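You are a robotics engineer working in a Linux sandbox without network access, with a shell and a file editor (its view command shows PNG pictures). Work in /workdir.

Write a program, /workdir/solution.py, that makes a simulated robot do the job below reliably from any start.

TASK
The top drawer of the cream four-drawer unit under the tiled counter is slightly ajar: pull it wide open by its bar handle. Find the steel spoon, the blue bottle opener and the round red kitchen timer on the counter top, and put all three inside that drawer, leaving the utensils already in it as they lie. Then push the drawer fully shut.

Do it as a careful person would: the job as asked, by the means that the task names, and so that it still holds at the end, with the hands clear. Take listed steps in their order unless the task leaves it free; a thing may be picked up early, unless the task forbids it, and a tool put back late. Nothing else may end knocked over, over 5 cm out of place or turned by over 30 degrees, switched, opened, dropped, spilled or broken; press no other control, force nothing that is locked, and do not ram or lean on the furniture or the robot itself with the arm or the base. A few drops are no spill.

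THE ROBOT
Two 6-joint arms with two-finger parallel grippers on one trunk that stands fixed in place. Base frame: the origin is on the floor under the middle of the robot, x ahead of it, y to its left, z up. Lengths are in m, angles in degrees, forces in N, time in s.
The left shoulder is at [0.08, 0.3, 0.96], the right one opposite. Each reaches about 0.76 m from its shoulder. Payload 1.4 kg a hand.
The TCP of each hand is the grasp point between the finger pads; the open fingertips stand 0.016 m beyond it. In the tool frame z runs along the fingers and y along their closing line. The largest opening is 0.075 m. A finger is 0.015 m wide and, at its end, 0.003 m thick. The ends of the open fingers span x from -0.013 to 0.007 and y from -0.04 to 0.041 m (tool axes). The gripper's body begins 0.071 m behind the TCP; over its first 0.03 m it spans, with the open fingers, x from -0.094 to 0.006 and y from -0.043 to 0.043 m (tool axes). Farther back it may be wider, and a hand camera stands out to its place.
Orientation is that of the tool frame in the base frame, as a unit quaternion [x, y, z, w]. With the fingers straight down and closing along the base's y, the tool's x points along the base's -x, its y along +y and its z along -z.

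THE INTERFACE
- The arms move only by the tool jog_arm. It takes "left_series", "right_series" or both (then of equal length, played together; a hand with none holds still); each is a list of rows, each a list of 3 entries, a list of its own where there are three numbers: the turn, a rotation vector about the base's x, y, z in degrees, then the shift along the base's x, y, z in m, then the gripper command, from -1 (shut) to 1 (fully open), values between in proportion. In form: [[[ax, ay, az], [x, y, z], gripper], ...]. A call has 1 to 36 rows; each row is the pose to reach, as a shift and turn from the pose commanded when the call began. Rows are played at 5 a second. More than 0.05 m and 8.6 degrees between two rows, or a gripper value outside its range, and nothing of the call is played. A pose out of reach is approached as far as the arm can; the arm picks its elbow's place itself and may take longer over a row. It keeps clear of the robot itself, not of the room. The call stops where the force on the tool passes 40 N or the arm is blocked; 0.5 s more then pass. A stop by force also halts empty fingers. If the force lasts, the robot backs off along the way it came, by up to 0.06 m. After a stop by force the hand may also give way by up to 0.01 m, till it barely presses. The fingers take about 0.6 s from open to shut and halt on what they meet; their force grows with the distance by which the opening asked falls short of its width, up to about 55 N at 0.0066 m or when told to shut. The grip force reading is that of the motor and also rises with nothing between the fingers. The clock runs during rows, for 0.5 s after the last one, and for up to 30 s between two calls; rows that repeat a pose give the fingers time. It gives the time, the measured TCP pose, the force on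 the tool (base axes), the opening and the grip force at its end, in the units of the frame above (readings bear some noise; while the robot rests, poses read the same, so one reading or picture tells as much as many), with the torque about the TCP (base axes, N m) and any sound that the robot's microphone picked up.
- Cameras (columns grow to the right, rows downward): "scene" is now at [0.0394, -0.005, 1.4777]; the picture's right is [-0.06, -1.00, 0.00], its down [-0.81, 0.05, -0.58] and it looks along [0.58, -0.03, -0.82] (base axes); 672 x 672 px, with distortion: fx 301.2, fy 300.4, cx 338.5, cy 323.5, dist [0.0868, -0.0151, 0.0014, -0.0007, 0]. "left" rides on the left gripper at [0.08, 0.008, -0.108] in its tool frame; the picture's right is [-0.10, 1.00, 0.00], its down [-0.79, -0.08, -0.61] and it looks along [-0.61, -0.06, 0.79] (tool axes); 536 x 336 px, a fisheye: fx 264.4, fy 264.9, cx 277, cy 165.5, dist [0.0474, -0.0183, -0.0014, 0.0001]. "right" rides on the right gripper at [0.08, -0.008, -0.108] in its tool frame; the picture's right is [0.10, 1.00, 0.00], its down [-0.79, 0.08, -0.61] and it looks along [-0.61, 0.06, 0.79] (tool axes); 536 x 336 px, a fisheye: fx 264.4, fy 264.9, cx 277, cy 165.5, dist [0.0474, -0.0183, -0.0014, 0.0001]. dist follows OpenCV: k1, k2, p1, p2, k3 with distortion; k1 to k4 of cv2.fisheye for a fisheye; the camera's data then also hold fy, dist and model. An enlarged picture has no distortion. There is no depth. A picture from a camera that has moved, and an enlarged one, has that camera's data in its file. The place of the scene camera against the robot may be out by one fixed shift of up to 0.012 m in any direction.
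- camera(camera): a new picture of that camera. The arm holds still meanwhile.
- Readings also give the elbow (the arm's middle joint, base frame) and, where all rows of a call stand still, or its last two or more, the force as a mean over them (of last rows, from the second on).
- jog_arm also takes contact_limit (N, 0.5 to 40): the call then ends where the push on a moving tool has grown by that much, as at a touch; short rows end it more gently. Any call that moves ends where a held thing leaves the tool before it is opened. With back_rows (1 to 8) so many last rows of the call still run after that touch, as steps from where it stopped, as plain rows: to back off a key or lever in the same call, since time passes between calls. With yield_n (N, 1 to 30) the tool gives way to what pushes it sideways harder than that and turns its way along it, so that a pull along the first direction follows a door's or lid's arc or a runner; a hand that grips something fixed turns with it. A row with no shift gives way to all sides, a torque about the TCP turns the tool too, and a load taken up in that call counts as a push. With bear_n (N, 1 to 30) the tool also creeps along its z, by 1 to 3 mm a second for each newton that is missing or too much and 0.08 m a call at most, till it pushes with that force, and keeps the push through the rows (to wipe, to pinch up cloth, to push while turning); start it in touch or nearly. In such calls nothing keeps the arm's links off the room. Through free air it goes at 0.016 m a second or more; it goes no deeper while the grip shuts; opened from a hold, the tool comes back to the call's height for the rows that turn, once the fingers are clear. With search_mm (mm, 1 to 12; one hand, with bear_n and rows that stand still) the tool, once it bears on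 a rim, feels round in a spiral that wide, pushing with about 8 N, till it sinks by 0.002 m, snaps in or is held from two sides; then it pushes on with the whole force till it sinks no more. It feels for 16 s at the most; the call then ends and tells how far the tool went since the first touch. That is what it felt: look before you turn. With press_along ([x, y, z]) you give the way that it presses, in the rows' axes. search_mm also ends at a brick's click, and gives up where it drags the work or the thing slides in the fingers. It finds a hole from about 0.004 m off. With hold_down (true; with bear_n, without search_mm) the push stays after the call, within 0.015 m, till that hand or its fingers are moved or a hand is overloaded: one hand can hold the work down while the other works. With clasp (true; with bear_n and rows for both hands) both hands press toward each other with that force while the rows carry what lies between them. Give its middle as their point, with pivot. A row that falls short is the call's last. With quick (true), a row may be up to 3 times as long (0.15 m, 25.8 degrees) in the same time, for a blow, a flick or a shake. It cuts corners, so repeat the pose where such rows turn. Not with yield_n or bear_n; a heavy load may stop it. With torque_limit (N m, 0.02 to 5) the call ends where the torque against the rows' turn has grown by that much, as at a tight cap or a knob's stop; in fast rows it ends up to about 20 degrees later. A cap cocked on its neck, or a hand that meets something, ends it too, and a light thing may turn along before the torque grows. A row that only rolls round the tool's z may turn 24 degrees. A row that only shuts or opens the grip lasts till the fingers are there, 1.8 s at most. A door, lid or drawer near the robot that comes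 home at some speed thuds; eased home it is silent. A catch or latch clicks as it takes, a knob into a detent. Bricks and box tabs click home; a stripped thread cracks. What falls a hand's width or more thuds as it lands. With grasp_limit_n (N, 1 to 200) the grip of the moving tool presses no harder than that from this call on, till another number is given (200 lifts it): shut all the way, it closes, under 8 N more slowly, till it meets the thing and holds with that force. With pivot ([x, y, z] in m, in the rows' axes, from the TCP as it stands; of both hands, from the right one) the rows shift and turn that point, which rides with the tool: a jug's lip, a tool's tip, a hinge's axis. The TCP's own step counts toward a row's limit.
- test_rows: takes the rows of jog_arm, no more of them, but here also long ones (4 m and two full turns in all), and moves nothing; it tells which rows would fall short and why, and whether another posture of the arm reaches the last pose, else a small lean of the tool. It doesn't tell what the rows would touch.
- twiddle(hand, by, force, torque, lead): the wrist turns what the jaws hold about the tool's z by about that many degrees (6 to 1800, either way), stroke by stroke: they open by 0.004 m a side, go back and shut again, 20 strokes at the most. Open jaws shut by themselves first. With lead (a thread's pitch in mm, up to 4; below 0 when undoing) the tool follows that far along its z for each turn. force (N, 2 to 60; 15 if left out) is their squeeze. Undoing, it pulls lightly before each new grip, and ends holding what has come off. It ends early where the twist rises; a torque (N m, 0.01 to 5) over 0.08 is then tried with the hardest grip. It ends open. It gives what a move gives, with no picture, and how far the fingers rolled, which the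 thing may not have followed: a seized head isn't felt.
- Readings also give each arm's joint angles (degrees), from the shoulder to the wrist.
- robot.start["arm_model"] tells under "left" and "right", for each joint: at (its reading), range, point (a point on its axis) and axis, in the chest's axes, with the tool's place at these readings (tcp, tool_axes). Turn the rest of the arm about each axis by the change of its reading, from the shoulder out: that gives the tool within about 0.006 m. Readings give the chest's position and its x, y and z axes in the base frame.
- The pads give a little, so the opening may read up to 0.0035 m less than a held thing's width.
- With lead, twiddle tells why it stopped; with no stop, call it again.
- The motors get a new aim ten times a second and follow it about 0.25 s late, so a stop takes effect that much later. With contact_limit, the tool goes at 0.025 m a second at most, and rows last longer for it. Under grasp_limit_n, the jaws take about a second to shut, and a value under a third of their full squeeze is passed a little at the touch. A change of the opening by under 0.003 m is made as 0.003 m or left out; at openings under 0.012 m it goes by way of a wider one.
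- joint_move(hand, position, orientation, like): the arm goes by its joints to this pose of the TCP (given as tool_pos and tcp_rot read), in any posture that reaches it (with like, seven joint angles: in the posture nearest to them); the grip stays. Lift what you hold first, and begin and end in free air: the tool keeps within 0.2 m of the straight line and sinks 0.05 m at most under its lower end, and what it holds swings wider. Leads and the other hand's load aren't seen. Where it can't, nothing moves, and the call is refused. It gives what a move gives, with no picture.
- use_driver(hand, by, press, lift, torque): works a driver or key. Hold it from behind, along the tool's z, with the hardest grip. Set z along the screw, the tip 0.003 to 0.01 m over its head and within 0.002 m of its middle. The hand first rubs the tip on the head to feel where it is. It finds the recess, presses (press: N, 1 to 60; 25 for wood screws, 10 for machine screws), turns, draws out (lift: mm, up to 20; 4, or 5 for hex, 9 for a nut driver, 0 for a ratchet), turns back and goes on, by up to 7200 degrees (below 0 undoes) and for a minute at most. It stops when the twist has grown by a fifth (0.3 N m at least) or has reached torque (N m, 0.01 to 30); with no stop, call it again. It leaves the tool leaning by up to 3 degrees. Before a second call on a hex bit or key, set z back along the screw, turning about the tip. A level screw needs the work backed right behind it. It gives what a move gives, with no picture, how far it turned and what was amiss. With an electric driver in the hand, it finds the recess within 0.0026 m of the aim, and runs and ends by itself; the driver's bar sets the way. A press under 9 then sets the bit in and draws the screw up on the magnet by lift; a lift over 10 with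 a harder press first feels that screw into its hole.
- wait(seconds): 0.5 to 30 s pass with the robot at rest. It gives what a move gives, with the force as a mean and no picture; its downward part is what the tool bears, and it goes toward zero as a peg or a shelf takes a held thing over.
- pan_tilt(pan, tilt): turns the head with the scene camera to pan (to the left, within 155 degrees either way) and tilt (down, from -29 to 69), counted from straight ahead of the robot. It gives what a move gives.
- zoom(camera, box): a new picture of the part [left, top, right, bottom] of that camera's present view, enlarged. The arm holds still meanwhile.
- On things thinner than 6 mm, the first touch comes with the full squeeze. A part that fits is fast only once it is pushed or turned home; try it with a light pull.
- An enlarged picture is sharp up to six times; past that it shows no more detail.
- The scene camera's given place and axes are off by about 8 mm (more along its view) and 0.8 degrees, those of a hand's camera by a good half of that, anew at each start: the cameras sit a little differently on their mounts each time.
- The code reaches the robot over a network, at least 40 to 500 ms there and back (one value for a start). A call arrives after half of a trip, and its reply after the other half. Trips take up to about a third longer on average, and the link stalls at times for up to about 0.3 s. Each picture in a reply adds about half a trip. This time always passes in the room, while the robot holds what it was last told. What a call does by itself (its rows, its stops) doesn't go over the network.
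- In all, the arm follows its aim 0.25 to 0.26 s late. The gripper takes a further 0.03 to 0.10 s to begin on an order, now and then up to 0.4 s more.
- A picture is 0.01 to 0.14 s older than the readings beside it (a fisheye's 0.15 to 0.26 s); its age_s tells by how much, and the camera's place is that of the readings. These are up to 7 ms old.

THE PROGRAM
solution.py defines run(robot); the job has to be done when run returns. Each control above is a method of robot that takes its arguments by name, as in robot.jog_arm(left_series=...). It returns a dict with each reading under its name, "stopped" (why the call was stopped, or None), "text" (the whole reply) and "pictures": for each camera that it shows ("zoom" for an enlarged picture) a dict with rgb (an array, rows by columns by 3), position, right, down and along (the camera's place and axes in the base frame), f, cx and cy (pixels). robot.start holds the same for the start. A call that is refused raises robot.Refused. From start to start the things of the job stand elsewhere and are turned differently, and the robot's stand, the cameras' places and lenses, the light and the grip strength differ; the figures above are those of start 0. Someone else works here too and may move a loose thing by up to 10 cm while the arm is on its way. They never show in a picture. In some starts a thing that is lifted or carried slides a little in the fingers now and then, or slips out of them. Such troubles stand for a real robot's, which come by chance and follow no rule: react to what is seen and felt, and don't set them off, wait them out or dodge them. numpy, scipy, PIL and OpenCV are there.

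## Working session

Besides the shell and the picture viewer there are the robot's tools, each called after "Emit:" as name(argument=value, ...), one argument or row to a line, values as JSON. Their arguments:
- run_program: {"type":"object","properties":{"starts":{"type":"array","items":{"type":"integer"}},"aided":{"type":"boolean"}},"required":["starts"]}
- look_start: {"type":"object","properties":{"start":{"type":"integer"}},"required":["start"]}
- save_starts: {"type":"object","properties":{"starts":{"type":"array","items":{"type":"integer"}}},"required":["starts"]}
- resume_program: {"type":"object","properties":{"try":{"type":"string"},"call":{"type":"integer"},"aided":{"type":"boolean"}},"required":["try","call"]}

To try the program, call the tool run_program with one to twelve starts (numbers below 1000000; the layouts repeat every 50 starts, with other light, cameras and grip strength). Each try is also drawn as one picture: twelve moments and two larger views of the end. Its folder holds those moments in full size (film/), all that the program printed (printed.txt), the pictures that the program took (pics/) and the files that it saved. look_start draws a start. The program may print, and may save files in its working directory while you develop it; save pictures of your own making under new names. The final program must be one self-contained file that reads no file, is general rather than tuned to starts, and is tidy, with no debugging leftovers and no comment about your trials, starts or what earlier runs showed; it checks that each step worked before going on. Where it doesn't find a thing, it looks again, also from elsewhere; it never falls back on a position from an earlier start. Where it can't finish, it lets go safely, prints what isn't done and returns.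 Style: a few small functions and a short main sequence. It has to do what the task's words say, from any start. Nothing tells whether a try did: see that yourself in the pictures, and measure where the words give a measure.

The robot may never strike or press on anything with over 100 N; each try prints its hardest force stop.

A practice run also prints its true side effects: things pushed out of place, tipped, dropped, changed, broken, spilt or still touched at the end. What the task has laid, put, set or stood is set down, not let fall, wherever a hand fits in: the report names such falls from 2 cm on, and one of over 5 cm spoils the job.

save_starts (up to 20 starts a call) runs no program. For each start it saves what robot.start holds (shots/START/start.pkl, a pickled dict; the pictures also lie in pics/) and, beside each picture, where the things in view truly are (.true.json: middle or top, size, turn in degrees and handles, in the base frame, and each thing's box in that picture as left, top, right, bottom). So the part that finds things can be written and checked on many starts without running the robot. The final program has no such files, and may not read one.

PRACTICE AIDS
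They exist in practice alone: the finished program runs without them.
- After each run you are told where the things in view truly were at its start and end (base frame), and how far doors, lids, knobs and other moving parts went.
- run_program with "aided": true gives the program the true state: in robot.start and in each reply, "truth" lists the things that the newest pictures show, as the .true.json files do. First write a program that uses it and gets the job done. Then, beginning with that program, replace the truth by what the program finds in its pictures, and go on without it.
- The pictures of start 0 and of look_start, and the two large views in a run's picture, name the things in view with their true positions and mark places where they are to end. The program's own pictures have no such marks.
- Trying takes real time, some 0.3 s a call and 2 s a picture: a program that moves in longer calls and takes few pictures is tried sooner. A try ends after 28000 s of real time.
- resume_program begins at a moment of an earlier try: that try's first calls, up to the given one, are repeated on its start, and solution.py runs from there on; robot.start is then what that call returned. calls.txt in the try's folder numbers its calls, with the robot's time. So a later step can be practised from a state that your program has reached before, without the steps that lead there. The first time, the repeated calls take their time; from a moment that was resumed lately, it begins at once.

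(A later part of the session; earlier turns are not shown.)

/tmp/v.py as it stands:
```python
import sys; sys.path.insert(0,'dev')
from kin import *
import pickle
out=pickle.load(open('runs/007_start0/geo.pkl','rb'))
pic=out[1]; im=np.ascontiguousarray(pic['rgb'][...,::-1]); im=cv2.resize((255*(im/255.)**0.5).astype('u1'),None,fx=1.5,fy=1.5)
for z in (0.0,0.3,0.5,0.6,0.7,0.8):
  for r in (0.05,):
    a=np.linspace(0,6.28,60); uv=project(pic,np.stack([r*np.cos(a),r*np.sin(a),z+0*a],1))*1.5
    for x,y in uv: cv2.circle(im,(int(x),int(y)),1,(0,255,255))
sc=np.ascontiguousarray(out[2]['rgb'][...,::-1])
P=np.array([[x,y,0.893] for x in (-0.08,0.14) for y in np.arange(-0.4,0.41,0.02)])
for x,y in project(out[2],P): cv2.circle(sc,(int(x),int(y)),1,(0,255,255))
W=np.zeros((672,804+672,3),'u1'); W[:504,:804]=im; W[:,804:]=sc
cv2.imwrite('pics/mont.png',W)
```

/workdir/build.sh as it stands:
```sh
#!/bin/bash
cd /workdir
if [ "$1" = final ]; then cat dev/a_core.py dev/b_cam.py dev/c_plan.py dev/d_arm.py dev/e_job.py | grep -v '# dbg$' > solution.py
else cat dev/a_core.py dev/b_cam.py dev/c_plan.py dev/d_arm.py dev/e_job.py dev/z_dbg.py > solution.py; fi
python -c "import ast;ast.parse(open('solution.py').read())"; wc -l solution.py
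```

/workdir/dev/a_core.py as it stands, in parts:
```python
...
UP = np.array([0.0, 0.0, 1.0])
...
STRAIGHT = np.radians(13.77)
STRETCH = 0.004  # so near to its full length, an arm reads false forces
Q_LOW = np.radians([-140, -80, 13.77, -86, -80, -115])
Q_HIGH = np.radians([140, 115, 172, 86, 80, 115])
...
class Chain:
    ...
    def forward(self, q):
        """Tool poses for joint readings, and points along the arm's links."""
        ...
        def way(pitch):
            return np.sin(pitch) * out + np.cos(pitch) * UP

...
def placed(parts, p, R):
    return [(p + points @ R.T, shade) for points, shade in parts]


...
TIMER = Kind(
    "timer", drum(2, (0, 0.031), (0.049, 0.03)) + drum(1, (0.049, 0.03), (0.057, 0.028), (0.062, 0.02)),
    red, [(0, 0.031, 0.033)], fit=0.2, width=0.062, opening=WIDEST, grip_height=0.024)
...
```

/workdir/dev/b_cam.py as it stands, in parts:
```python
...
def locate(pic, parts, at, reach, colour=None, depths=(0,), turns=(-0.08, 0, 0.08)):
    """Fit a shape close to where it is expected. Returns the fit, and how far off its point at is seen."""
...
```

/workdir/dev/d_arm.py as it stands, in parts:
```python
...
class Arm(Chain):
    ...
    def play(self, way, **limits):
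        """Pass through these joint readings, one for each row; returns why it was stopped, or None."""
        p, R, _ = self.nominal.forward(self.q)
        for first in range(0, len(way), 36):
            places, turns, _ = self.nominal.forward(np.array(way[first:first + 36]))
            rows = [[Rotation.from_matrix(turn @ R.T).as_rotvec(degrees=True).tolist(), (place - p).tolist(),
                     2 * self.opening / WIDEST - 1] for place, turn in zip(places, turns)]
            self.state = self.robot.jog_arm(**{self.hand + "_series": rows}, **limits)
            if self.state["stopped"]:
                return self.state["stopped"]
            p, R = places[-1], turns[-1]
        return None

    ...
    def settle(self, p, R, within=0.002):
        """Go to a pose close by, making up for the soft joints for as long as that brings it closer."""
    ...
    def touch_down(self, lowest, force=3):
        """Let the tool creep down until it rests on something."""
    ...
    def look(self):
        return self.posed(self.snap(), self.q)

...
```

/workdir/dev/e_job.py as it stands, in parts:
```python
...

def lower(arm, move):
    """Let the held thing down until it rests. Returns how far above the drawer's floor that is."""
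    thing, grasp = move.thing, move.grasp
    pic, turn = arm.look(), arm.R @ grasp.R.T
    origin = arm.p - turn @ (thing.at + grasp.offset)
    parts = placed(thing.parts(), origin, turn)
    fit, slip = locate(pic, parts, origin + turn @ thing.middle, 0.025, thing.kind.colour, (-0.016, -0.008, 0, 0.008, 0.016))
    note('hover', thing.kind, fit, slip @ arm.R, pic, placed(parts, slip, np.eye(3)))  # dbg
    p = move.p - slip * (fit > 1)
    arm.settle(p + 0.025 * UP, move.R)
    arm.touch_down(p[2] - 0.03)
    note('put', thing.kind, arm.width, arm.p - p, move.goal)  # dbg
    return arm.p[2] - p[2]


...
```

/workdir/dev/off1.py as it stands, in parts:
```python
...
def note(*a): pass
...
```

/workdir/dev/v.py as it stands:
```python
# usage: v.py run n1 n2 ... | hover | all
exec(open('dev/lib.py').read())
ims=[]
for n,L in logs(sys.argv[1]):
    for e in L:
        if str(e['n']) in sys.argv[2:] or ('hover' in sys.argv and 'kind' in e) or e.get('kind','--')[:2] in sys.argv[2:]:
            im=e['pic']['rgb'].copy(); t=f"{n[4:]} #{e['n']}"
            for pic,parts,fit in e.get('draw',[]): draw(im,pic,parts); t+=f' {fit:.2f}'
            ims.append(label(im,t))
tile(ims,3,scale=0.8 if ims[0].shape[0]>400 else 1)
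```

View /workdir/pics/mont.png

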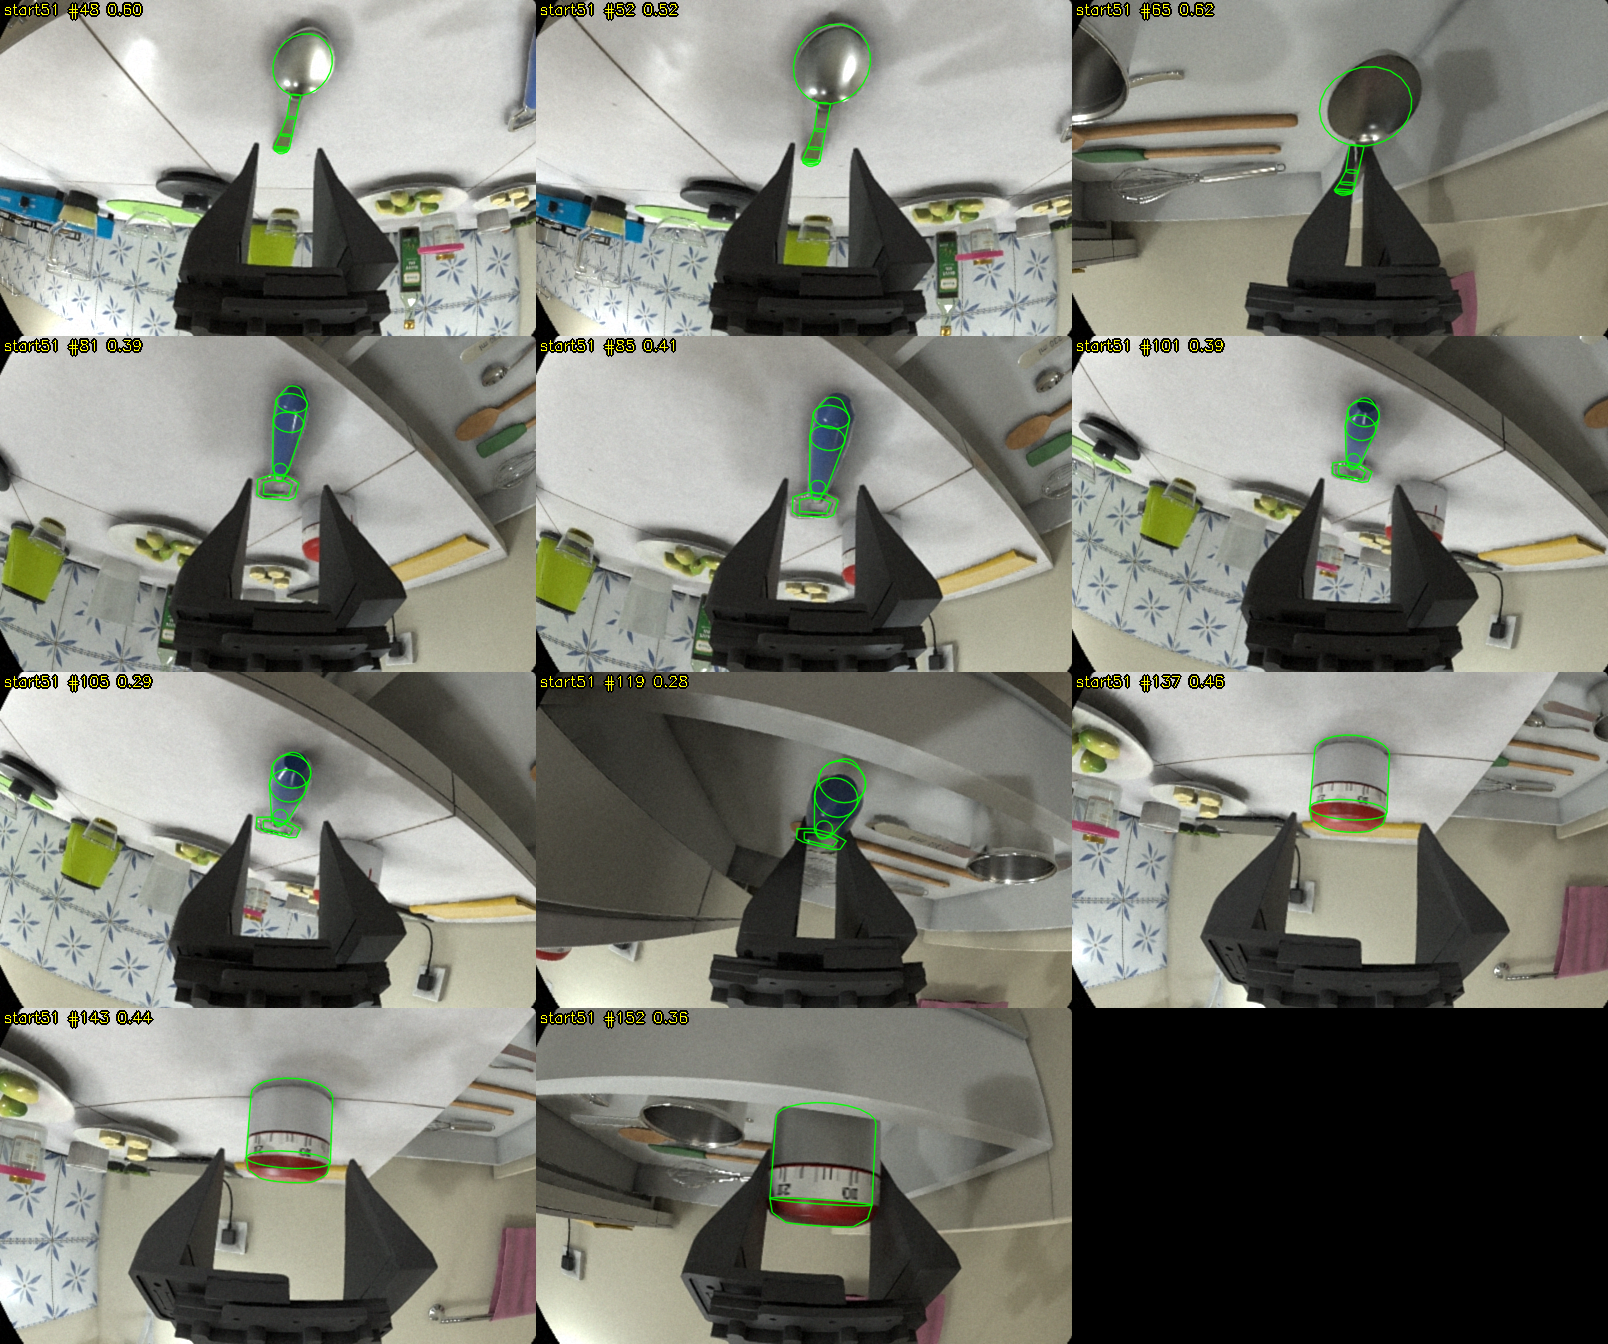

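```bash
cd /workdir && python - <<'E'
s=open('dev/d_arm.py').read()
s=s.replace('''        p, R, _ = self.nominal.forward(self.q)
        for first in range(0, len(way), 36):
            places, turns, _ = self.nominal.forward(np.array(way[first:first + 36]))
''','''        way, start = np.array(way), self.q
        way += np.maximum(min(LEAST_BEND, start[2]) - way[:, 2:3], 0) * [0, -0.5, 1, -0.5, 0, 0]
        p, R, _ = self.nominal.forward(start)
        for first in range(0, len(way), 36):
            places, turns, _ = self.nominal.forward(way[first:first + 36])
''')
open('dev/d_arm.py','w').write(s)
s=open('dev/a_core.py').read()
s=s.replace("STRETCH = 0.004  # so near to its full length, an arm reads false forces\n","STRETCH, LEAST_BEND = 0.004, np.radians(29)  # nearer to its full length, an arm reads false forces\n")
open('dev/a_core.py','w').write(s)
s=open('dev/e_job.py').read()
i=s.index('def lower'); j=s.index('def put')
s=s[:i]+'''def slip(arm, move):
    """How far the held timer has slid in the fingers, as the hand's camera shows it."""
    thing, grasp = move.thing, move.grasp
    pic, turn = arm.look(), arm.R @ grasp.R.T
    origin = arm.p - turn @ (thing.at + grasp.offset)
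    parts = placed(thing.parts(), origin, turn)
    fit, shift = locate(pic, parts, origin + turn @ thing.middle, 0.025, red, np.arange(-0.01, 0.031, 0.005))
    note('hover', thing.kind, fit, shift @ arm.R, pic, placed(parts, shift, np.eye(3)))  # dbg
    return shift * (fit > TIMER.fit)


def lower(arm, move):
    """Let the held thing down until it rests. Returns how far above the drawer's floor that is."""
    p = move.p - (slip(arm, move) if move.thing.kind is TIMER else 0)
    arm.settle(p + 0.025 * UP, move.R)
    arm.touch_down(p[2] - 0.03)
    note('put', move.thing.kind, arm.width, arm.p - p, move.goal)  # dbg
    return arm.p[2] - p[2]


'''+s[j:]
open('dev/e_job.py','w').write(s)
E
cat > dev/s.py <<'E'
import sys,glob,re
for f in sorted(glob.glob(f'runs/{sys.argv[1]}*/notes.txt')):
    out=[]; low=[]
    for l in open(f):
        w=l.split()
        if len(w)<2: continue
        n,t=w[0],w[1]
        if t=='learn': out.append('L'+w[2]+' d4='+w[6]+w[-1])
        elif t=='bar' and w[2]=='grip': out.append(f'B{w[3][:4]} w{w[5][3:]}')
        elif t=='hover': out.append(f'{w[2][:2]}{w[3][1:4]}{w[4]}')
        elif t=='grip': out.append(f'G w{w[3][3:]} z{float(w[5])*1e3:.0f}')
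        elif t=='put': out.append(f'P{w[4]}')
        elif t=='check': out.append('C'+' '.join(w[3:])+'\n    ')
        elif t=='push': out.append(f'U{w[2][0]}{float(w[4])*1e3:.0f}')
        elif t=='STOP' and 'as much as was asked' not in l: out.append(f'**#{n} '+l.split('):')[-1].strip()[:30]+'**')
        elif t=='route' and float(w[4])<0.006: out.append(f'!r#{n}{w[2][0]}{w[3][0]}{float(w[4])*1e3:.0f}')
        elif t in('drag','hook'): out.append(' '.join(w[1:]))
        elif t=='bar': last=w[3]
    print(f.split('/')[1],' '.join(out),last)
E
./build.sh; python dev/s.py 019
```

```text
1234 solution.py
019_start51 B0.33 w12 L5 d4=4.1,[1,1,3,3,2] sp.59[-4,5,7] sp.52[4,-2,-7] G w07 z-1 sp.61[-7,-4,5] P[1,3,11] C[108,-83] [6,9] 1
     bo.39[-5,1,7] bo.41[-3,0,7] G w17 z-2 **#92 the held thing left the tool; ** **#95 the force on the tool passed i** bo.39[-3,3,7] bo.29[0,-1,0] G w18 z-4 !r#112rb3 bo.27[3,3,12] P[4,3,-3] C[404,-163] [7,3] 2
     ti.46[2,-3,1] ti.44[-2,3,3] G w61 z-3 ti.36[-2,0,19] P[4,8,13] C[148,-195] [2,16] -44
     B0.25 w12 !r#177lN4 Ul-8 Ul-7 [9,-1,789]
```

Emit:
run_program(
  starts=[50,52,53,54,55,56,57,58],
)

```text
start 50: the program ran to its end; ended at 302 s after 154 calls; force stops 0; side effects: none; picture: runs/020_start50/film.png
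truly, at the start (base frame, m): top drawer middle [0.86, -0.097, 0.772], slid to 0.05 (shut 0.0, open 0.475); bottle opener middle [0.69, -0.284, 0.912], turned -129.0 degrees; steel spoon middle [0.462, -0.368, 0.908], turned 135.0 degrees; kitchen timer middle [0.543, -0.201, 0.917], turned -128.0 degrees; dial middle [0.543, -0.201, 0.948], turned to 0.0 degrees (shut 0.0, open 355.0); hand towel middle [0.52, 0.588, 1.116], its own corners [[0.406, 0.678, 0.989], [0.609, 0.481, 0.992], [0.626, 0.504, 0.995], [0.43, 0.696, 0.999]], 7% lying open; left cupboard door middle [0.38, -0.367, 0.506], turned to 0.0 degrees (shut 0.0, open 108.0); blender lid middle [0.499, -0.64, 0.922], turned -135.0 degrees
truly, at the end (base frame, m): top drawer middle [0.896, -0.132, 0.772], slid to 0.0 (shut 0.0, open 0.475); hand towel middle [0.52, 0.588, 1.116], its own corners [[0.406, 0.678, 0.989], [0.609, 0.481, 0.992], [0.626, 0.504, 0.995], [0.43, 0.696, 0.999]], 7% lying open; blender lid middle [0.499, -0.64, 0.922], turned -135.0 degrees
truly, parts that move: top drawer slides from 0 (shut) to 475 (open) mm: 50 at the start, 0 to 460.7 on the way, 0 at the end; dial turns from 0 (shut) to 355 (open) degrees: 0 at the start, 0 to 0 on the way, 0 at the end; left cupboard door turns from 0 (shut) to 108 (open) degrees: 0 at the start, 0 to 0 on the way, 0 at the end; second drawer slides from 0 (shut) to 475 (open) mm: 0 at the start, 0 to 0 on the way, 0 at the end; kitchen scale tare button slides from 0 (shut) to 2 (open) mm: -0 at the start, -0 to -0 on the way, -0 at the end; third drawer slides from 0 (shut) to 475 (open) mm: 0 at the start, 0 to 0 on the way, 0 at the end

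start 52: the program ran to its end; ended at 293 s after 160 calls; force stops 0; side effects: none; picture: runs/020_start52/film.png
truly, at the start (base frame, m): top drawer middle [0.827, 0.19, 0.772], slid to 0.05 (shut 0.0, open 0.475); bottle opener middle [0.741, -0.109, 0.912], turned -19.0 degrees; steel spoon middle [0.712, -0.27, 0.908], turned -176.0 degrees; kitchen timer middle [0.684, 0.006, 0.917], turned -35.0 degrees; dish cloth middle [0.765, 0.306, 0.906], its own corners [[0.646, 0.343, 0.903], [0.648, 0.339, 0.91], [0.865, 0.371, 0.909], [0.864, 0.376, 0.903]], 53% lying open; hand towel middle [0.102, 0.434, 1.116], its own corners [[-0.042, 0.416, 0.989], [0.241, 0.421, 0.992], [0.237, 0.449, 0.995], [-0.038, 0.446, 0.999]], 7% lying open; dial middle [0.684, 0.006, 0.948], turned to 0.0 degrees (shut 0.0, open 355.0)
truly, at the end (base frame, m): top drawer middle [0.877, 0.19, 0.772], slid to 0.0 (shut 0.0, open 0.475); bottle opener middle [0.767, 0.264, 0.765], turned 75.0 degrees; hand towel middle [0.102, 0.434, 1.116], its own corners [[-0.042, 0.416, 0.989], [0.241, 0.421, 0.992], [0.237, 0.449, 0.995], [-0.038, 0.446, 0.999]], 7% lying open
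truly, parts that move: top drawer slides from 0 (shut) to 475 (open) mm: 50 at the start, 0 to 389.3 on the way, 0 at the end; dial turns from 0 (shut) to 355 (open) degrees: 0 at the start, 0 to 0 on the way, 0 at the end; second drawer slides from 0 (shut) to 475 (open) mm: 0 at the start, 0 to 0 on the way, 0 at the end; kitchen scale tare button slides from 0 (shut) to 2 (open) mm: -0 at the start, -0 to -0 on the way, -0 at the end; third drawer slides from 0 (shut) to 475 (open) mm: 0 at the start, 0 to 0 on the way, 0 at the end; left cupboard door turns from 0 (shut) to 108 (open) degrees: 0 at the start, 0 to 0 on the way, 0 at the end

start 53: the program ran to its end; ended at 340 s after 164 calls; force stops 0; side effects: none; picture: runs/020_start53/film.png
truly, at the start (base frame, m): top drawer middle [0.896, -0.132, 0.772], slid to 0.05 (shut 0.0, open 0.475); bottle opener middle [0.607, -0.235, 0.912], turned -74.0 degrees; steel spoon middle [0.581, -0.433, 0.908], turned 60.0 degrees; kitchen timer middle [0.698, -0.327, 0.917], turned -47.0 degrees; hand towel middle [0.556, 0.553, 1.116], its own corners [[0.441, 0.642, 0.989], [0.645, 0.446, 0.992], [0.662, 0.468, 0.995], [0.465, 0.661, 0.999]], 7% lying open; dial middle [0.698, -0.327, 0.948], turned to 0.0 degrees (shut 0.0, open 355.0); left cupboard door middle [0.416, -0.403, 0.506], turned to 0.0 degrees (shut 0.0, open 108.0); blender lid middle [0.534, -0.675, 0.922], turned -135.0 degrees
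truly, at the end (base frame, m): top drawer middle [0.931, -0.167, 0.772], slid to 0.0 (shut 0.0, open 0.475); hand towel middle [0.556, 0.553, 1.116], its own corners [[0.441, 0.642, 0.989], [0.645, 0.446, 0.992], [0.662, 0.468, 0.995], [0.465, 0.661, 0.999]], 7% lying open
truly, parts that move: top drawer slides from 0 (shut) to 475 (open) mm: 50 at the start, 0 to 456.3 on the way, 0 at the end; dial turns from 0 (shut) to 355 (open) degrees: 0 at the start, 0 to 0.6 on the way, 0.6 at the end; left cupboard door turns from 0 (shut) to 108 (open) degrees: 0 at the start, 0 to 0 on the way, 0 at the end; second drawer slides from 0 (shut) to 475 (open) mm: 0 at the start, 0 to 0 on the way, 0 at the end; kitchen scale tare button slides from 0 (shut) to 2 (open) mm: -0 at the start, -0 to -0 on the way, -0 at the end; third drawer slides from 0 (shut) to 475 (open) mm: 0 at the start, 0 to 0 on the way, 0 at the end

start 54: the program ran to its end; ended at 295 s after 170 calls; force stops 0; side effects: none; picture: runs/020_start54/film.png
truly, at the start (base frame, m): top drawer middle [0.86, -0.097, 0.772], slid to 0.05 (shut 0.0, open 0.475); bottle opener middle [0.668, -0.275, 0.912], turned 132.0 degrees; steel spoon middle [0.464, -0.426, 0.908], turned 91.0 degrees; kitchen timer middle [0.615, -0.13, 0.917], turned 79.0 degrees; dial middle [0.615, -0.13, 0.948], turned to 0.0 degrees (shut 0.0, open 355.0); hand towel middle [0.52, 0.588, 1.116], its own corners [[0.406, 0.678, 0.989], [0.609, 0.481, 0.992], [0.626, 0.504, 0.995], [0.43, 0.696, 0.999]], 7% lying open; left cupboard door middle [0.38, -0.367, 0.506], turned to 0.0 degrees (shut 0.0, open 108.0); blender lid middle [0.499, -0.64, 0.922], turned -135.0 degrees
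truly, at the end (base frame, m): top drawer middle [0.896, -0.132, 0.772], slid to 0.0 (shut 0.0, open 0.475); hand towel middle [0.52, 0.588, 1.116], its own corners [[0.406, 0.678, 0.989], [0.609, 0.481, 0.992], [0.626, 0.504, 0.995], [0.43, 0.696, 0.999]], 7% lying open; blender lid middle [0.499, -0.64, 0.922], turned -135.0 degrees
truly, parts that move: top drawer slides from 0 (shut) to 475 (open) mm: 50 at the start, 0 to 450 on the way, 0 at the end; dial turns from 0 (shut) to 355 (open) degrees: 0 at the start, 0 to 0.2 on the way, 0.2 at the end; left cupboard door turns from 0 (shut) to 108 (open) degrees: 0 at the start, 0 to 0 on the way, 0 at the end; second drawer slides from 0 (shut) to 475 (open) mm: 0 at the start, 0 to 0 on the way, 0 at the end; kitchen scale tare button slides from 0 (shut) to 2 (open) mm: -0 at the start, -0 to -0 on the way, -0 at the end; third drawer slides from 0 (shut) to 475 (open) mm: 0 at the start, 0 to 0 on the way, 0 at the end
Trying again, as the spoon is no longer where it was seen.

start 55: the program ran to its end; ended at 385 s after 193 calls; force stops 0; side effects: none; picture: runs/020_start55/film.png
truly, at the start (base frame, m): top drawer middle [0.86, -0.097, 0.772], slid to 0.05 (shut 0.0, open 0.475); bottle opener middle [0.636, -0.25, 0.912], turned 136.0 degrees; steel spoon middle [0.575, -0.375, 0.908], turned -106.0 degrees; kitchen timer middle [0.643, -0.143, 0.917], turned 2.0 degrees; dial middle [0.643, -0.143, 0.948], turned to 0.0 degrees (shut 0.0, open 355.0); hand towel middle [0.52, 0.588, 1.116], its own corners [[0.406, 0.678, 0.989], [0.609, 0.481, 0.992], [0.626, 0.504, 0.995], [0.43, 0.696, 0.999]], 7% lying open; left cupboard door middle [0.38, -0.367, 0.506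], turned to 0.0 degrees (shut 0.0, open 108.0); blender lid middle [0.499, -0.64, 0.922], turned -135.0 degrees
truly, at the end (base frame, m): top drawer middle [0.896, -0.132, 0.772], slid to -0.0 (shut 0.0, open 0.475); left cupboard door middle [0.38, -0.367, 0.506], turned to 0.0 degrees (shut 0.0, open 108.0); blender lid middle [0.499, -0.64, 0.922], turned -135.0 degrees
truly, parts that move: top drawer slides from 0 (shut) to 475 (open) mm: 50 at the start, 0 to 452.2 on the way, -0 at the end; dial turns from 0 (shut) to 355 (open) degrees: 0 at the start, 0 to 0 on the way, 0 at the end; left cupboard door turns from 0 (shut) to 108 (open) degrees: 0 at the start, 0 to 0 on the way, 0 at the end; second drawer slides from 0 (shut) to 475 (open) mm: 0 at the start, 0 to 0 on the way, 0 at the end; kitchen scale tare button slides from 0 (shut) to 2 (open) mm: -0 at the start, -0 to -0 on the way, -0 at the end; third drawer slides from 0 (shut) to 475 (open) mm: 0 at the start, 0 to 0 on the way, 0 at the end
Trying again, as the spoon is no longer where it was seen.

start 56: the program ran to its end; ended at 276 s after 158 calls; force stops 1, the hardest at 40 N; side effects: none; picture: runs/020_start56/film.png
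truly, at the start (base frame, m): top drawer middle [0.896, -0.132, 0.772], slid to 0.05 (shut 0.0, open 0.475); bottle opener middle [0.678, -0.319, 0.912], turned 0.0 degrees; steel spoon middle [0.544, -0.387, 0.908], turned -54.0 degrees; kitchen timer middle [0.58, -0.238, 0.917], turned -28.0 degrees; dial middle [0.58, -0.238, 0.948], turned to 0.0 degrees (shut 0.0, open 355.0); hand towel middle [0.556, 0.553, 1.116], its own corners [[0.441, 0.642, 0.989], [0.645, 0.446, 0.992], [0.662, 0.468, 0.995], [0.465, 0.661, 0.999]], 7% lying open; left cupboard door middle [0.416, -0.403, 0.506], turned to 0.0 degrees (shut 0.0, open 108.0); blender lid middle [0.534, -0.675, 0.922], turned -135.0 degrees
truly, at the end (base frame, m): top drawer middle [0.931, -0.167, 0.772], slid to 0.0 (shut 0.0, open 0.475); hand towel middle [0.556, 0.553, 1.116], its own corners [[0.441, 0.642, 0.989], [0.645, 0.446, 0.992], [0.662, 0.468, 0.995], [0.465, 0.661, 0.999]], 7% lying open
truly, parts that move: top drawer slides from 0 (shut) to 475 (open) mm: 50 at the start, 0 to 443.4 on the way, 0 at the end; dial turns from 0 (shut) to 355 (open) degrees: 0 at the start, 0 to 0 on the way, 0 at the end; left cupboard door turns from 0 (shut) to 108 (open) degrees: 0 at the start, 0 to 0 on the way, 0 at the end; second drawer slides from 0 (shut) to 475 (open) mm: 0 at the start, 0 to 0 on the way, 0 at the end; kitchen scale tare button slides from 0 (shut) to 2 (open) mm: -0 at the start, -0 to -0 on the way, -0 at the end; third drawer slides from 0 (shut) to 475 (open) mm: 0 at the start, 0 to 0 on the way, 0 at the end

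start 57: the program ran to its end; ended at 315 s after 170 calls; force stops 0; side effects: none; picture: runs/020_start57/film.png
truly, at the start (base frame, m): top drawer middle [0.79, -0.167, 0.772], slid to 0.05 (shut 0.0, open 0.475); bottle opener middle [0.576, -0.367, 0.912], turned 178.0 degrees; steel spoon middle [0.431, -0.503, 0.908], turned 112.0 degrees; kitchen timer middle [0.49, -0.278, 0.917], turned -119.0 degrees; hand towel middle [0.45, 0.518, 1.116], its own corners [[0.335, 0.607, 0.989], [0.539, 0.411, 0.992], [0.556, 0.433, 0.995], [0.359, 0.625, 0.999]], 7% lying open; left cupboard door middle [0.31, -0.438, 0.506], turned to 0.0 degrees (shut 0.0, open 108.0); piece of avocado middle [0.662, -0.499, 0.917], turned 165.0 degrees; piece of avocado middle [0.691, -0.461, 0.915], turned -115.0 degrees
truly, at the end (base frame, m): top drawer middle [0.798, -0.176, 0.772], slid to 0.0386 (shut 0.0, open 0.475); dish cloth middle [0.828, -0.042, 0.906], its own corners [[0.771, 0.069, 0.903], [0.768, 0.065, 0.91], [0.945, -0.066, 0.909], [0.947, -0.062, 0.903]], 53% lying open; blender lid middle [0.428, -0.711, 0.922], turned -135.0 degrees; second drawer middle [0.825, -0.203, 0.63], slid to 0.0 (shut 0.0, open 0.475)
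truly, parts that move: top drawer slides from 0 (shut) to 475 (open) mm: 50 at the start, 38 to 435.4 on the way, 38.6 at the end; left cupboard door turns from 0 (shut) to 108 (open) degrees: 0 at the start, 0 to 0 on the way, 0 at the end; dial turns from 0 (shut) to 355 (open) degrees: 0 at the start, 0 to 0.1 on the way, 0.1 at the end; second drawer slides from 0 (shut) to 475 (open) mm: 0 at the start, 0 to 0 on the way, 0 at the end; kitchen scale tare button slides from 0 (shut) to 2 (open) mm: -0 at the start, -0 to -0 on the way, -0 at the end; third drawer slides from 0 (shut) to 475 (open) mm: 0 at the start, 0 to 0 on the way, 0 at the end
Not done: the drawer's bar could not be gripped.

start 58: the program ran to its end; ended at 278 s after 161 calls; force stops 0; side effects: none; picture: runs/020_start58/film.png
truly, at the start (base frame, m): top drawer middle [0.79, -0.167, 0.772], slid to 0.05 (shut 0.0, open 0.475); bottle opener middle [0.616, -0.316, 0.912], turned -61.0 degrees; steel spoon middle [0.508, -0.445, 0.908], turned -133.0 degrees; kitchen timer middle [0.496, -0.258, 0.917], turned -122.0 degrees; dial middle [0.496, -0.258, 0.948], turned to 0.0 degrees (shut 0.0, open 355.0); hand towel middle [0.45, 0.518, 1.116], its own corners [[0.335, 0.607, 0.989], [0.539, 0.411, 0.992], [0.556, 0.433, 0.995], [0.359, 0.625, 0.999]], 7% lying open; measuring cup middle [0.702, -0.306, 0.78], turned -45.0 degrees; left cupboard door middle [0.31, -0.438, 0.506], turned to 0.0 degrees (shut 0.0, open 108.0); piece of avocado middle [0.662, -0.499, 0.917], turned 165.0 degrees; piece of avocado middle [0.691, -0.461, 0.915], turned -115.0 degrees
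truly, at the end (base frame, m): top drawer middle [0.825, -0.203, 0.772], slid to 0.0 (shut 0.0, open 0.475); hand towel middle [0.45, 0.518, 1.116], its own corners [[0.335, 0.607, 0.989], [0.539, 0.411, 0.992], [0.556, 0.433, 0.995], [0.359, 0.625, 0.999]], 7% lying open; blender lid middle [0.428, -0.711, 0.922], turned -135.0 degrees
truly, parts that move: top drawer slides from 0 (shut) to 475 (open) mm: 50 at the start, 0 to 435.5 on the way, 0 at the end; dial turns from 0 (shut) to 355 (open) degrees: 0 at the start, 0 to 0 on the way, 0 at the end; left cupboard door turns from 0 (shut) to 108 (open) degrees: 0 at the start, 0 to 0 on the way, 0 at the end; second drawer slides from 0 (shut) to 475 (open) mm: 0 at the start, 0 to 0 on the way, 0 at the end; kitchen scale tare button slides from 0 (shut) to 2 (open) mm: -0 at the start, -0 to -0 on the way, -0 at the end; third drawer slides from 0 (shut) to 475 (open) mm: 0 at the start, 0 to 0 on the way, 0 at the end
```

```bash
cd /workdir && python dev/s.py 020; grep -v "seen\|hover\|touch\|hand r\|sight" runs/020_start57/notes.txt | cut -c1-150 | tail -22
```

```text
020_start50 B0.32 w11 L5 d4=1.9,[3,4,3,3,1] sp.50[-8,6,5] sp.41[-6,0,6] G w09 z-3 P[2,0,-2] C[348,-211] [-12,-10] -7
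     bo.21[0,-3,9] bo.15[-3,0,8] G w18 z-5 !r#86rb-11 P[2,6,9] C[116,-75] [-4,-3] -1
     ti.61[-1,-5,4] ti.59[-3,0,3] G w61 z-7 ti.36[-7,-2,1] P[1,2,2] C[148,-195] [-1,-5] -25
     B0.20 w11 !r#144rN0 Ur-13 Ur-13 !r#151rN2 [7,0,789]
020_start52 B0.29 w11 L5 d4=-0.8,[2,1,1,2,3] sp.47[3,-2,10] sp.43[-5,-2,-7] G w08 z0 !r#57rs-1 P[2,3,15] C[108,-51] None None
     bo.26[-2,3,8] bo.25[-2,2,8] G w19 z-3 !r#90rb-10 P[1,0,13] C[124,77] [8,-2] -3
     ti.33[-1,-3,8] ti.26[-3,1,3] G w60 z-0 !r#118rt5 ti.12[2,-1,-5] P[1,3,2] C[148,-179] [4,-3] -90
     B0.20 w11 !r#143rN-11 Ur-63 Ur-57 Ur-57 Ul-20 Ul-19 [19,-13,789]
020_start53 B0.12 w12 L6 d4=6.0,[1,1,2,2,1,3] sp.53[2,2,9] sp.49[0,-8,-8] G w09 z-3 P[4,5,-1] C[156,-171] [-8,-3] -10
     bo.29[1,-8,1] bo.26[-4,-2,3] G w17 z-2 P[8,3,-3] C[404,-163] [-4,5] -2
     ti.55[-1,-2,9] ti.46[-3,0,3] G w61 z-6 !r#127rt3 ti.30[-13,4,8] P[5,5,-1] C[148,-67] [3,-12] -46
     B0.14 w11 !r#157rN2 Ur-12 Ur-12 [9,2,789]
020_start54 B0.19 w11 L5 d4=2.6,[1,2,2,3,3] sp.32[-1,16,7] sp.32[4,14,-8] sp.37[0,1,4] G w07 z-4 P[2,0,15] C[164,-195] [35,-46] 24
     bo.18[2,11,9] bo.20[-4,-2,7] G w16 z-12 !r#100rb-6 P[7,9,0] C[132,-91] [-15,22] -1
     ti.49[-3,-9,8] ti.56[-3,-2,8] G w61 z-9 ti.48[-10,1,5] P[5,4,10] C[348,-211] [-1,-10] -45
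     B0.29 w11 !r#162lN-19 Ul8 Ul9 !r#168lN-9 [19,4,789]
020_start55 B0.20 w00 B0.22 w12 L5 d4=3.9,[3,3,2,3,4] sp.63[4,6,6] sp.08[5,0,-2] sp.54[9,3,0] sp.49[2,2,-8] G w09 z-8 P[2,3,-3] C[164,-203] [-5,-1] -4
     bo.33[0,6,9] bo.34[-5,-1,6] G w18 z-8 !r#122rb-8 P[5,7,-4] C[108,-75] [0,-2] -2
     ti.58[-4,-7,7] ti.52[-5,2,6] G w61 z-6 ti.40[-8,3,6] P[0,1,16] C[164,-75] [0,-15] -36
     B0.23 w11 **#180 the held thing left the tool; ** !r#184lN-7 Ul9 Ul9 !r#191lN4 [16,4,789]
020_start56 B0.29 w12 L5 d4=-0.7,[1,1,2,1,0] sp.55[4,0,6] sp.55[1,-1,0] G w08 z1 P[2,2,2] C[100,-75] [-6,16] -1
     bo.29[-1,0,9] bo.26[0,0,0] G w18 z1 !r#88rb-3 P[2,2,1] C[172,-91] [-4,2] 1
     ti.59[4,1,2] ti.58[0,1,0] G w61 z-6 ti.49[-8,0,6] P[2,3,-5] C[148,-203] [0,-1] -44
     B0.32 w11 !r#150rN-12 **#153 the force on the tool passed i** Ur-18 Ur-18 [5,0,789]
020_start57 B0.22 w12 L5 d4=-4.5,[2,3,2,2,1] sp.36[3,-7,-7] sp.48[4,-3,-7] G w07 z0 P[5,7,2] C[108,-139] [-12,13] 2
     bo.22[1,-4,5] bo.20[2,-3,1] G w21 z2 !r#90rb5 P[2,4,2] C[148,-99] [1,-5] 2
     ti.61[5,0,-2] ti.60[1,0,0] G w61 z-1 ti.44[2,0,1] P[-1,0,1] C[148,-211] [-3,0] -46
     B0.21 w12 B0.06 w00 B0.04 w00 B0.04 w00 [-119,-34,789]
020_start58 B0.14 w12 L6 d4=0.7,[1,1,2,2,3,3] sp.50[-6,-7,-7] sp.49[3,-1,-3] G w07 z-7 P[1,3,1] C[156,-155] [4,7] -6
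     bo.40[4,3,6] bo.34[-4,0,7] G w18 z-9 !r#92rb-1 P[4,6,1] C[116,-99] [1,3] -2
     ti.63[-1,-2,4] ti.62[-3,-1,3] G w61 z-6 ti.44[4,1,-3] P[0,0,-2] C[356,-211] [0,3] -55
     B0.15 w12 !r#154lN-16 Ul-1 Ul-1 !r#159lN3 [6,-1,789]
73 check spoon [108,-139] [-12,13] 2
75 packing bottl t30 l0 c19 ([365,112,754] y246) timer t20 l0 c29 ([435,-114,754] y56)
89 grip bottl 0.021 [-6,2,-7] 0.002
90 route right bottl 0.005
96 put bottl 0.021 [2,4,2] ([365,112,754] y246)
102 check bottl [148,-99] [1,-5] 2
104 packing timer t20 l0 c29 ([286,32,754] y46)
116 grip timer 0.061 [0,0,1] -0.001
117 route right timer 0.019
124 put timer 0.061 [-1,0,1] ([286,32,754] y46)
130 check timer [148,-211] [-3,0] -46
130 route left None 0.015
134 hand left 0.265 [-2,-5,1]
137 bar grip 0.210 [4,-11,1] 0.012 [1,-12,4]
139 slid 0.050 0.051 0.012 [-13,6,5]
143 bar 0.364 [-119,-34,789]
147 hand left 0.232 [-2,-5,1]
152 bar grip 0.064 [14,12,8] 0.000 [1,16,6]
156 hand left 0.236 [-1,-5,1]
161 bar grip 0.042 [-23,-37,-17] 0.000 [-2,-39,18]
165 hand left 0.250 [-2,-5,1]
168 bar grip 0.044 [10,14,7] 0.000 [1,18,31]
```

```bash
cd /workdir && grep -n "spoon" runs/020_start54/notes.txt | cut -c1-150; grep "spoon\|touch" runs/020_start52/notes.txt | head -14| cut -c1-150;  tail -16 runs/020_start52/notes.txt | cut -c1-120
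```

```text
2:8 seen spoon 0.609 ([443,-400,900] y90)
15:41 sight spoon 0.576 [8,-16,14]
21:42 seen spoon 0.597 ([444,-400,900] y90)
25:43 packing spoon t15 l0 c21 ([361,115,754] y285) bottl t45 l10 c15 ([417,228,754] y245) timer t32 l0 c28 ([481,-26,754] y45)
27:47 hover spoon 0.321 [-1,16,7]
29:52 seen spoon 0.594 ([444,-400,900] y90)
33:53 packing spoon t15 l0 c21 ([361,115,754] y285) bottl t45 l5 c15 ([417,228,754] y245) timer t32 l0 c28 ([481,-26,754] y45)
35:56 hover spoon 0.329 [4,14,-8]
36:60 hover spoon 0.378 [0,1,4]
40:66 grip spoon 0.007 [3,-2,6] -0.004
41:67 route right spoon 0.013
43:75 put spoon 0.007 [2,0,15] ([361,115,754] y285)
46:81 seen spoon 0.470 ([354,57,754] y309)
47:81 check spoon [164,-195] [35,-46] 24
51:83 seen spoon 0.539 ([352,122,754] y284)
71:118 seen spoon 0.540 ([352,124,754] y284)
8 seen spoon 0.575 ([706,-265,900] y184)
38 sight spoon 0.499 [-2,-4,-4]
39 seen spoon 0.574 ([707,-265,900] y184)
40 packing spoon t50 l0 c14 ([350,141,754] y280) bottl t50 l30 c10 ([351,277,754] y100) timer t64 l0 c24 ([390,12,754] y90)
46 hover spoon 0.471 [3,-2,10]
50 hover spoon 0.431 [-5,-2,-7]
52 touch -0.011 [3,0,3]
53 touch 0.000 [1,1,3]
55 touch -0.000 [3,-1,6]
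56 grip spoon 0.008 [-4,0,4] 0.000
57 route right spoon -0.001
64 touch -0.008 [0,-1,2]
64 put spoon 0.008 [2,3,15] ([350,141,754] y280)
65 touch -0.010 [-1,0,4]
147 STOP jog_arm stopped in row 9 (right hand): the force on the tool changed by as much as was asked; the 
147 push right True -0.063 0.695
148 STOP jog_arm stopped in row 4 (right hand): the force on the tool changed by as much as was asked; the 
148 push right True -0.057 -0.699
149 STOP jog_arm stopped in row 3 (right hand): the force on the tool changed by as much as was asked; the 
149 push right True -0.057 0.299
150 route right None 0.009
152 bar 0.576 [-35,-1,789]
153 bar 0.410 [-13,34,789]
153 route left None 0.011
156 STOP jog_arm stopped in row 10 (left hand): the force on the tool changed by as much as was asked; the 
156 push left True -0.020 -1.500
157 STOP jog_arm stopped in row 2 (left hand): the force on the tool changed by as much as was asked; the c
157 push left True -0.019 -0.193
158 route left None 0.017
160 bar 0.432 [19,-13,789]
```

```bash
cd /workdir && python dev/v.py 020_start54 42 47 56 60 81 83; cp pics/mont.png pics/m1.png; python - <<'E'
from PIL import Image
a=Image.open('/workdir/pics/m1.png'); print(a.size)
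E
tail -15 runs/020_start52/calls.txt | cut -c1-100; ls runs/020_start52/film
```

```text
(1613, 1075)
146 260.1 s jog_arm
147 262.5 s jog_arm
148 263.8 s jog_arm
149 265.0 s jog_arm
150 266.3 s jog_arm
151 274.0 s jog_arm
152 274.1 s zoom
153 274.2 s zoom
154 280.3 s jog_arm
155 281.0 s jog_arm
156 283.6 s jog_arm
157 284.7 s jog_arm
158 285.9 s jog_arm
159 292.7 s jog_arm
160 292.8 s zoom
00_0s.png
01_19s.png
02_40s.png
03_60s.png
04_87s.png
05_105s.png
06_126s.png
07_153s.png
08_182s.png
09_218s.png
10_258s.png
11_293s.png
```

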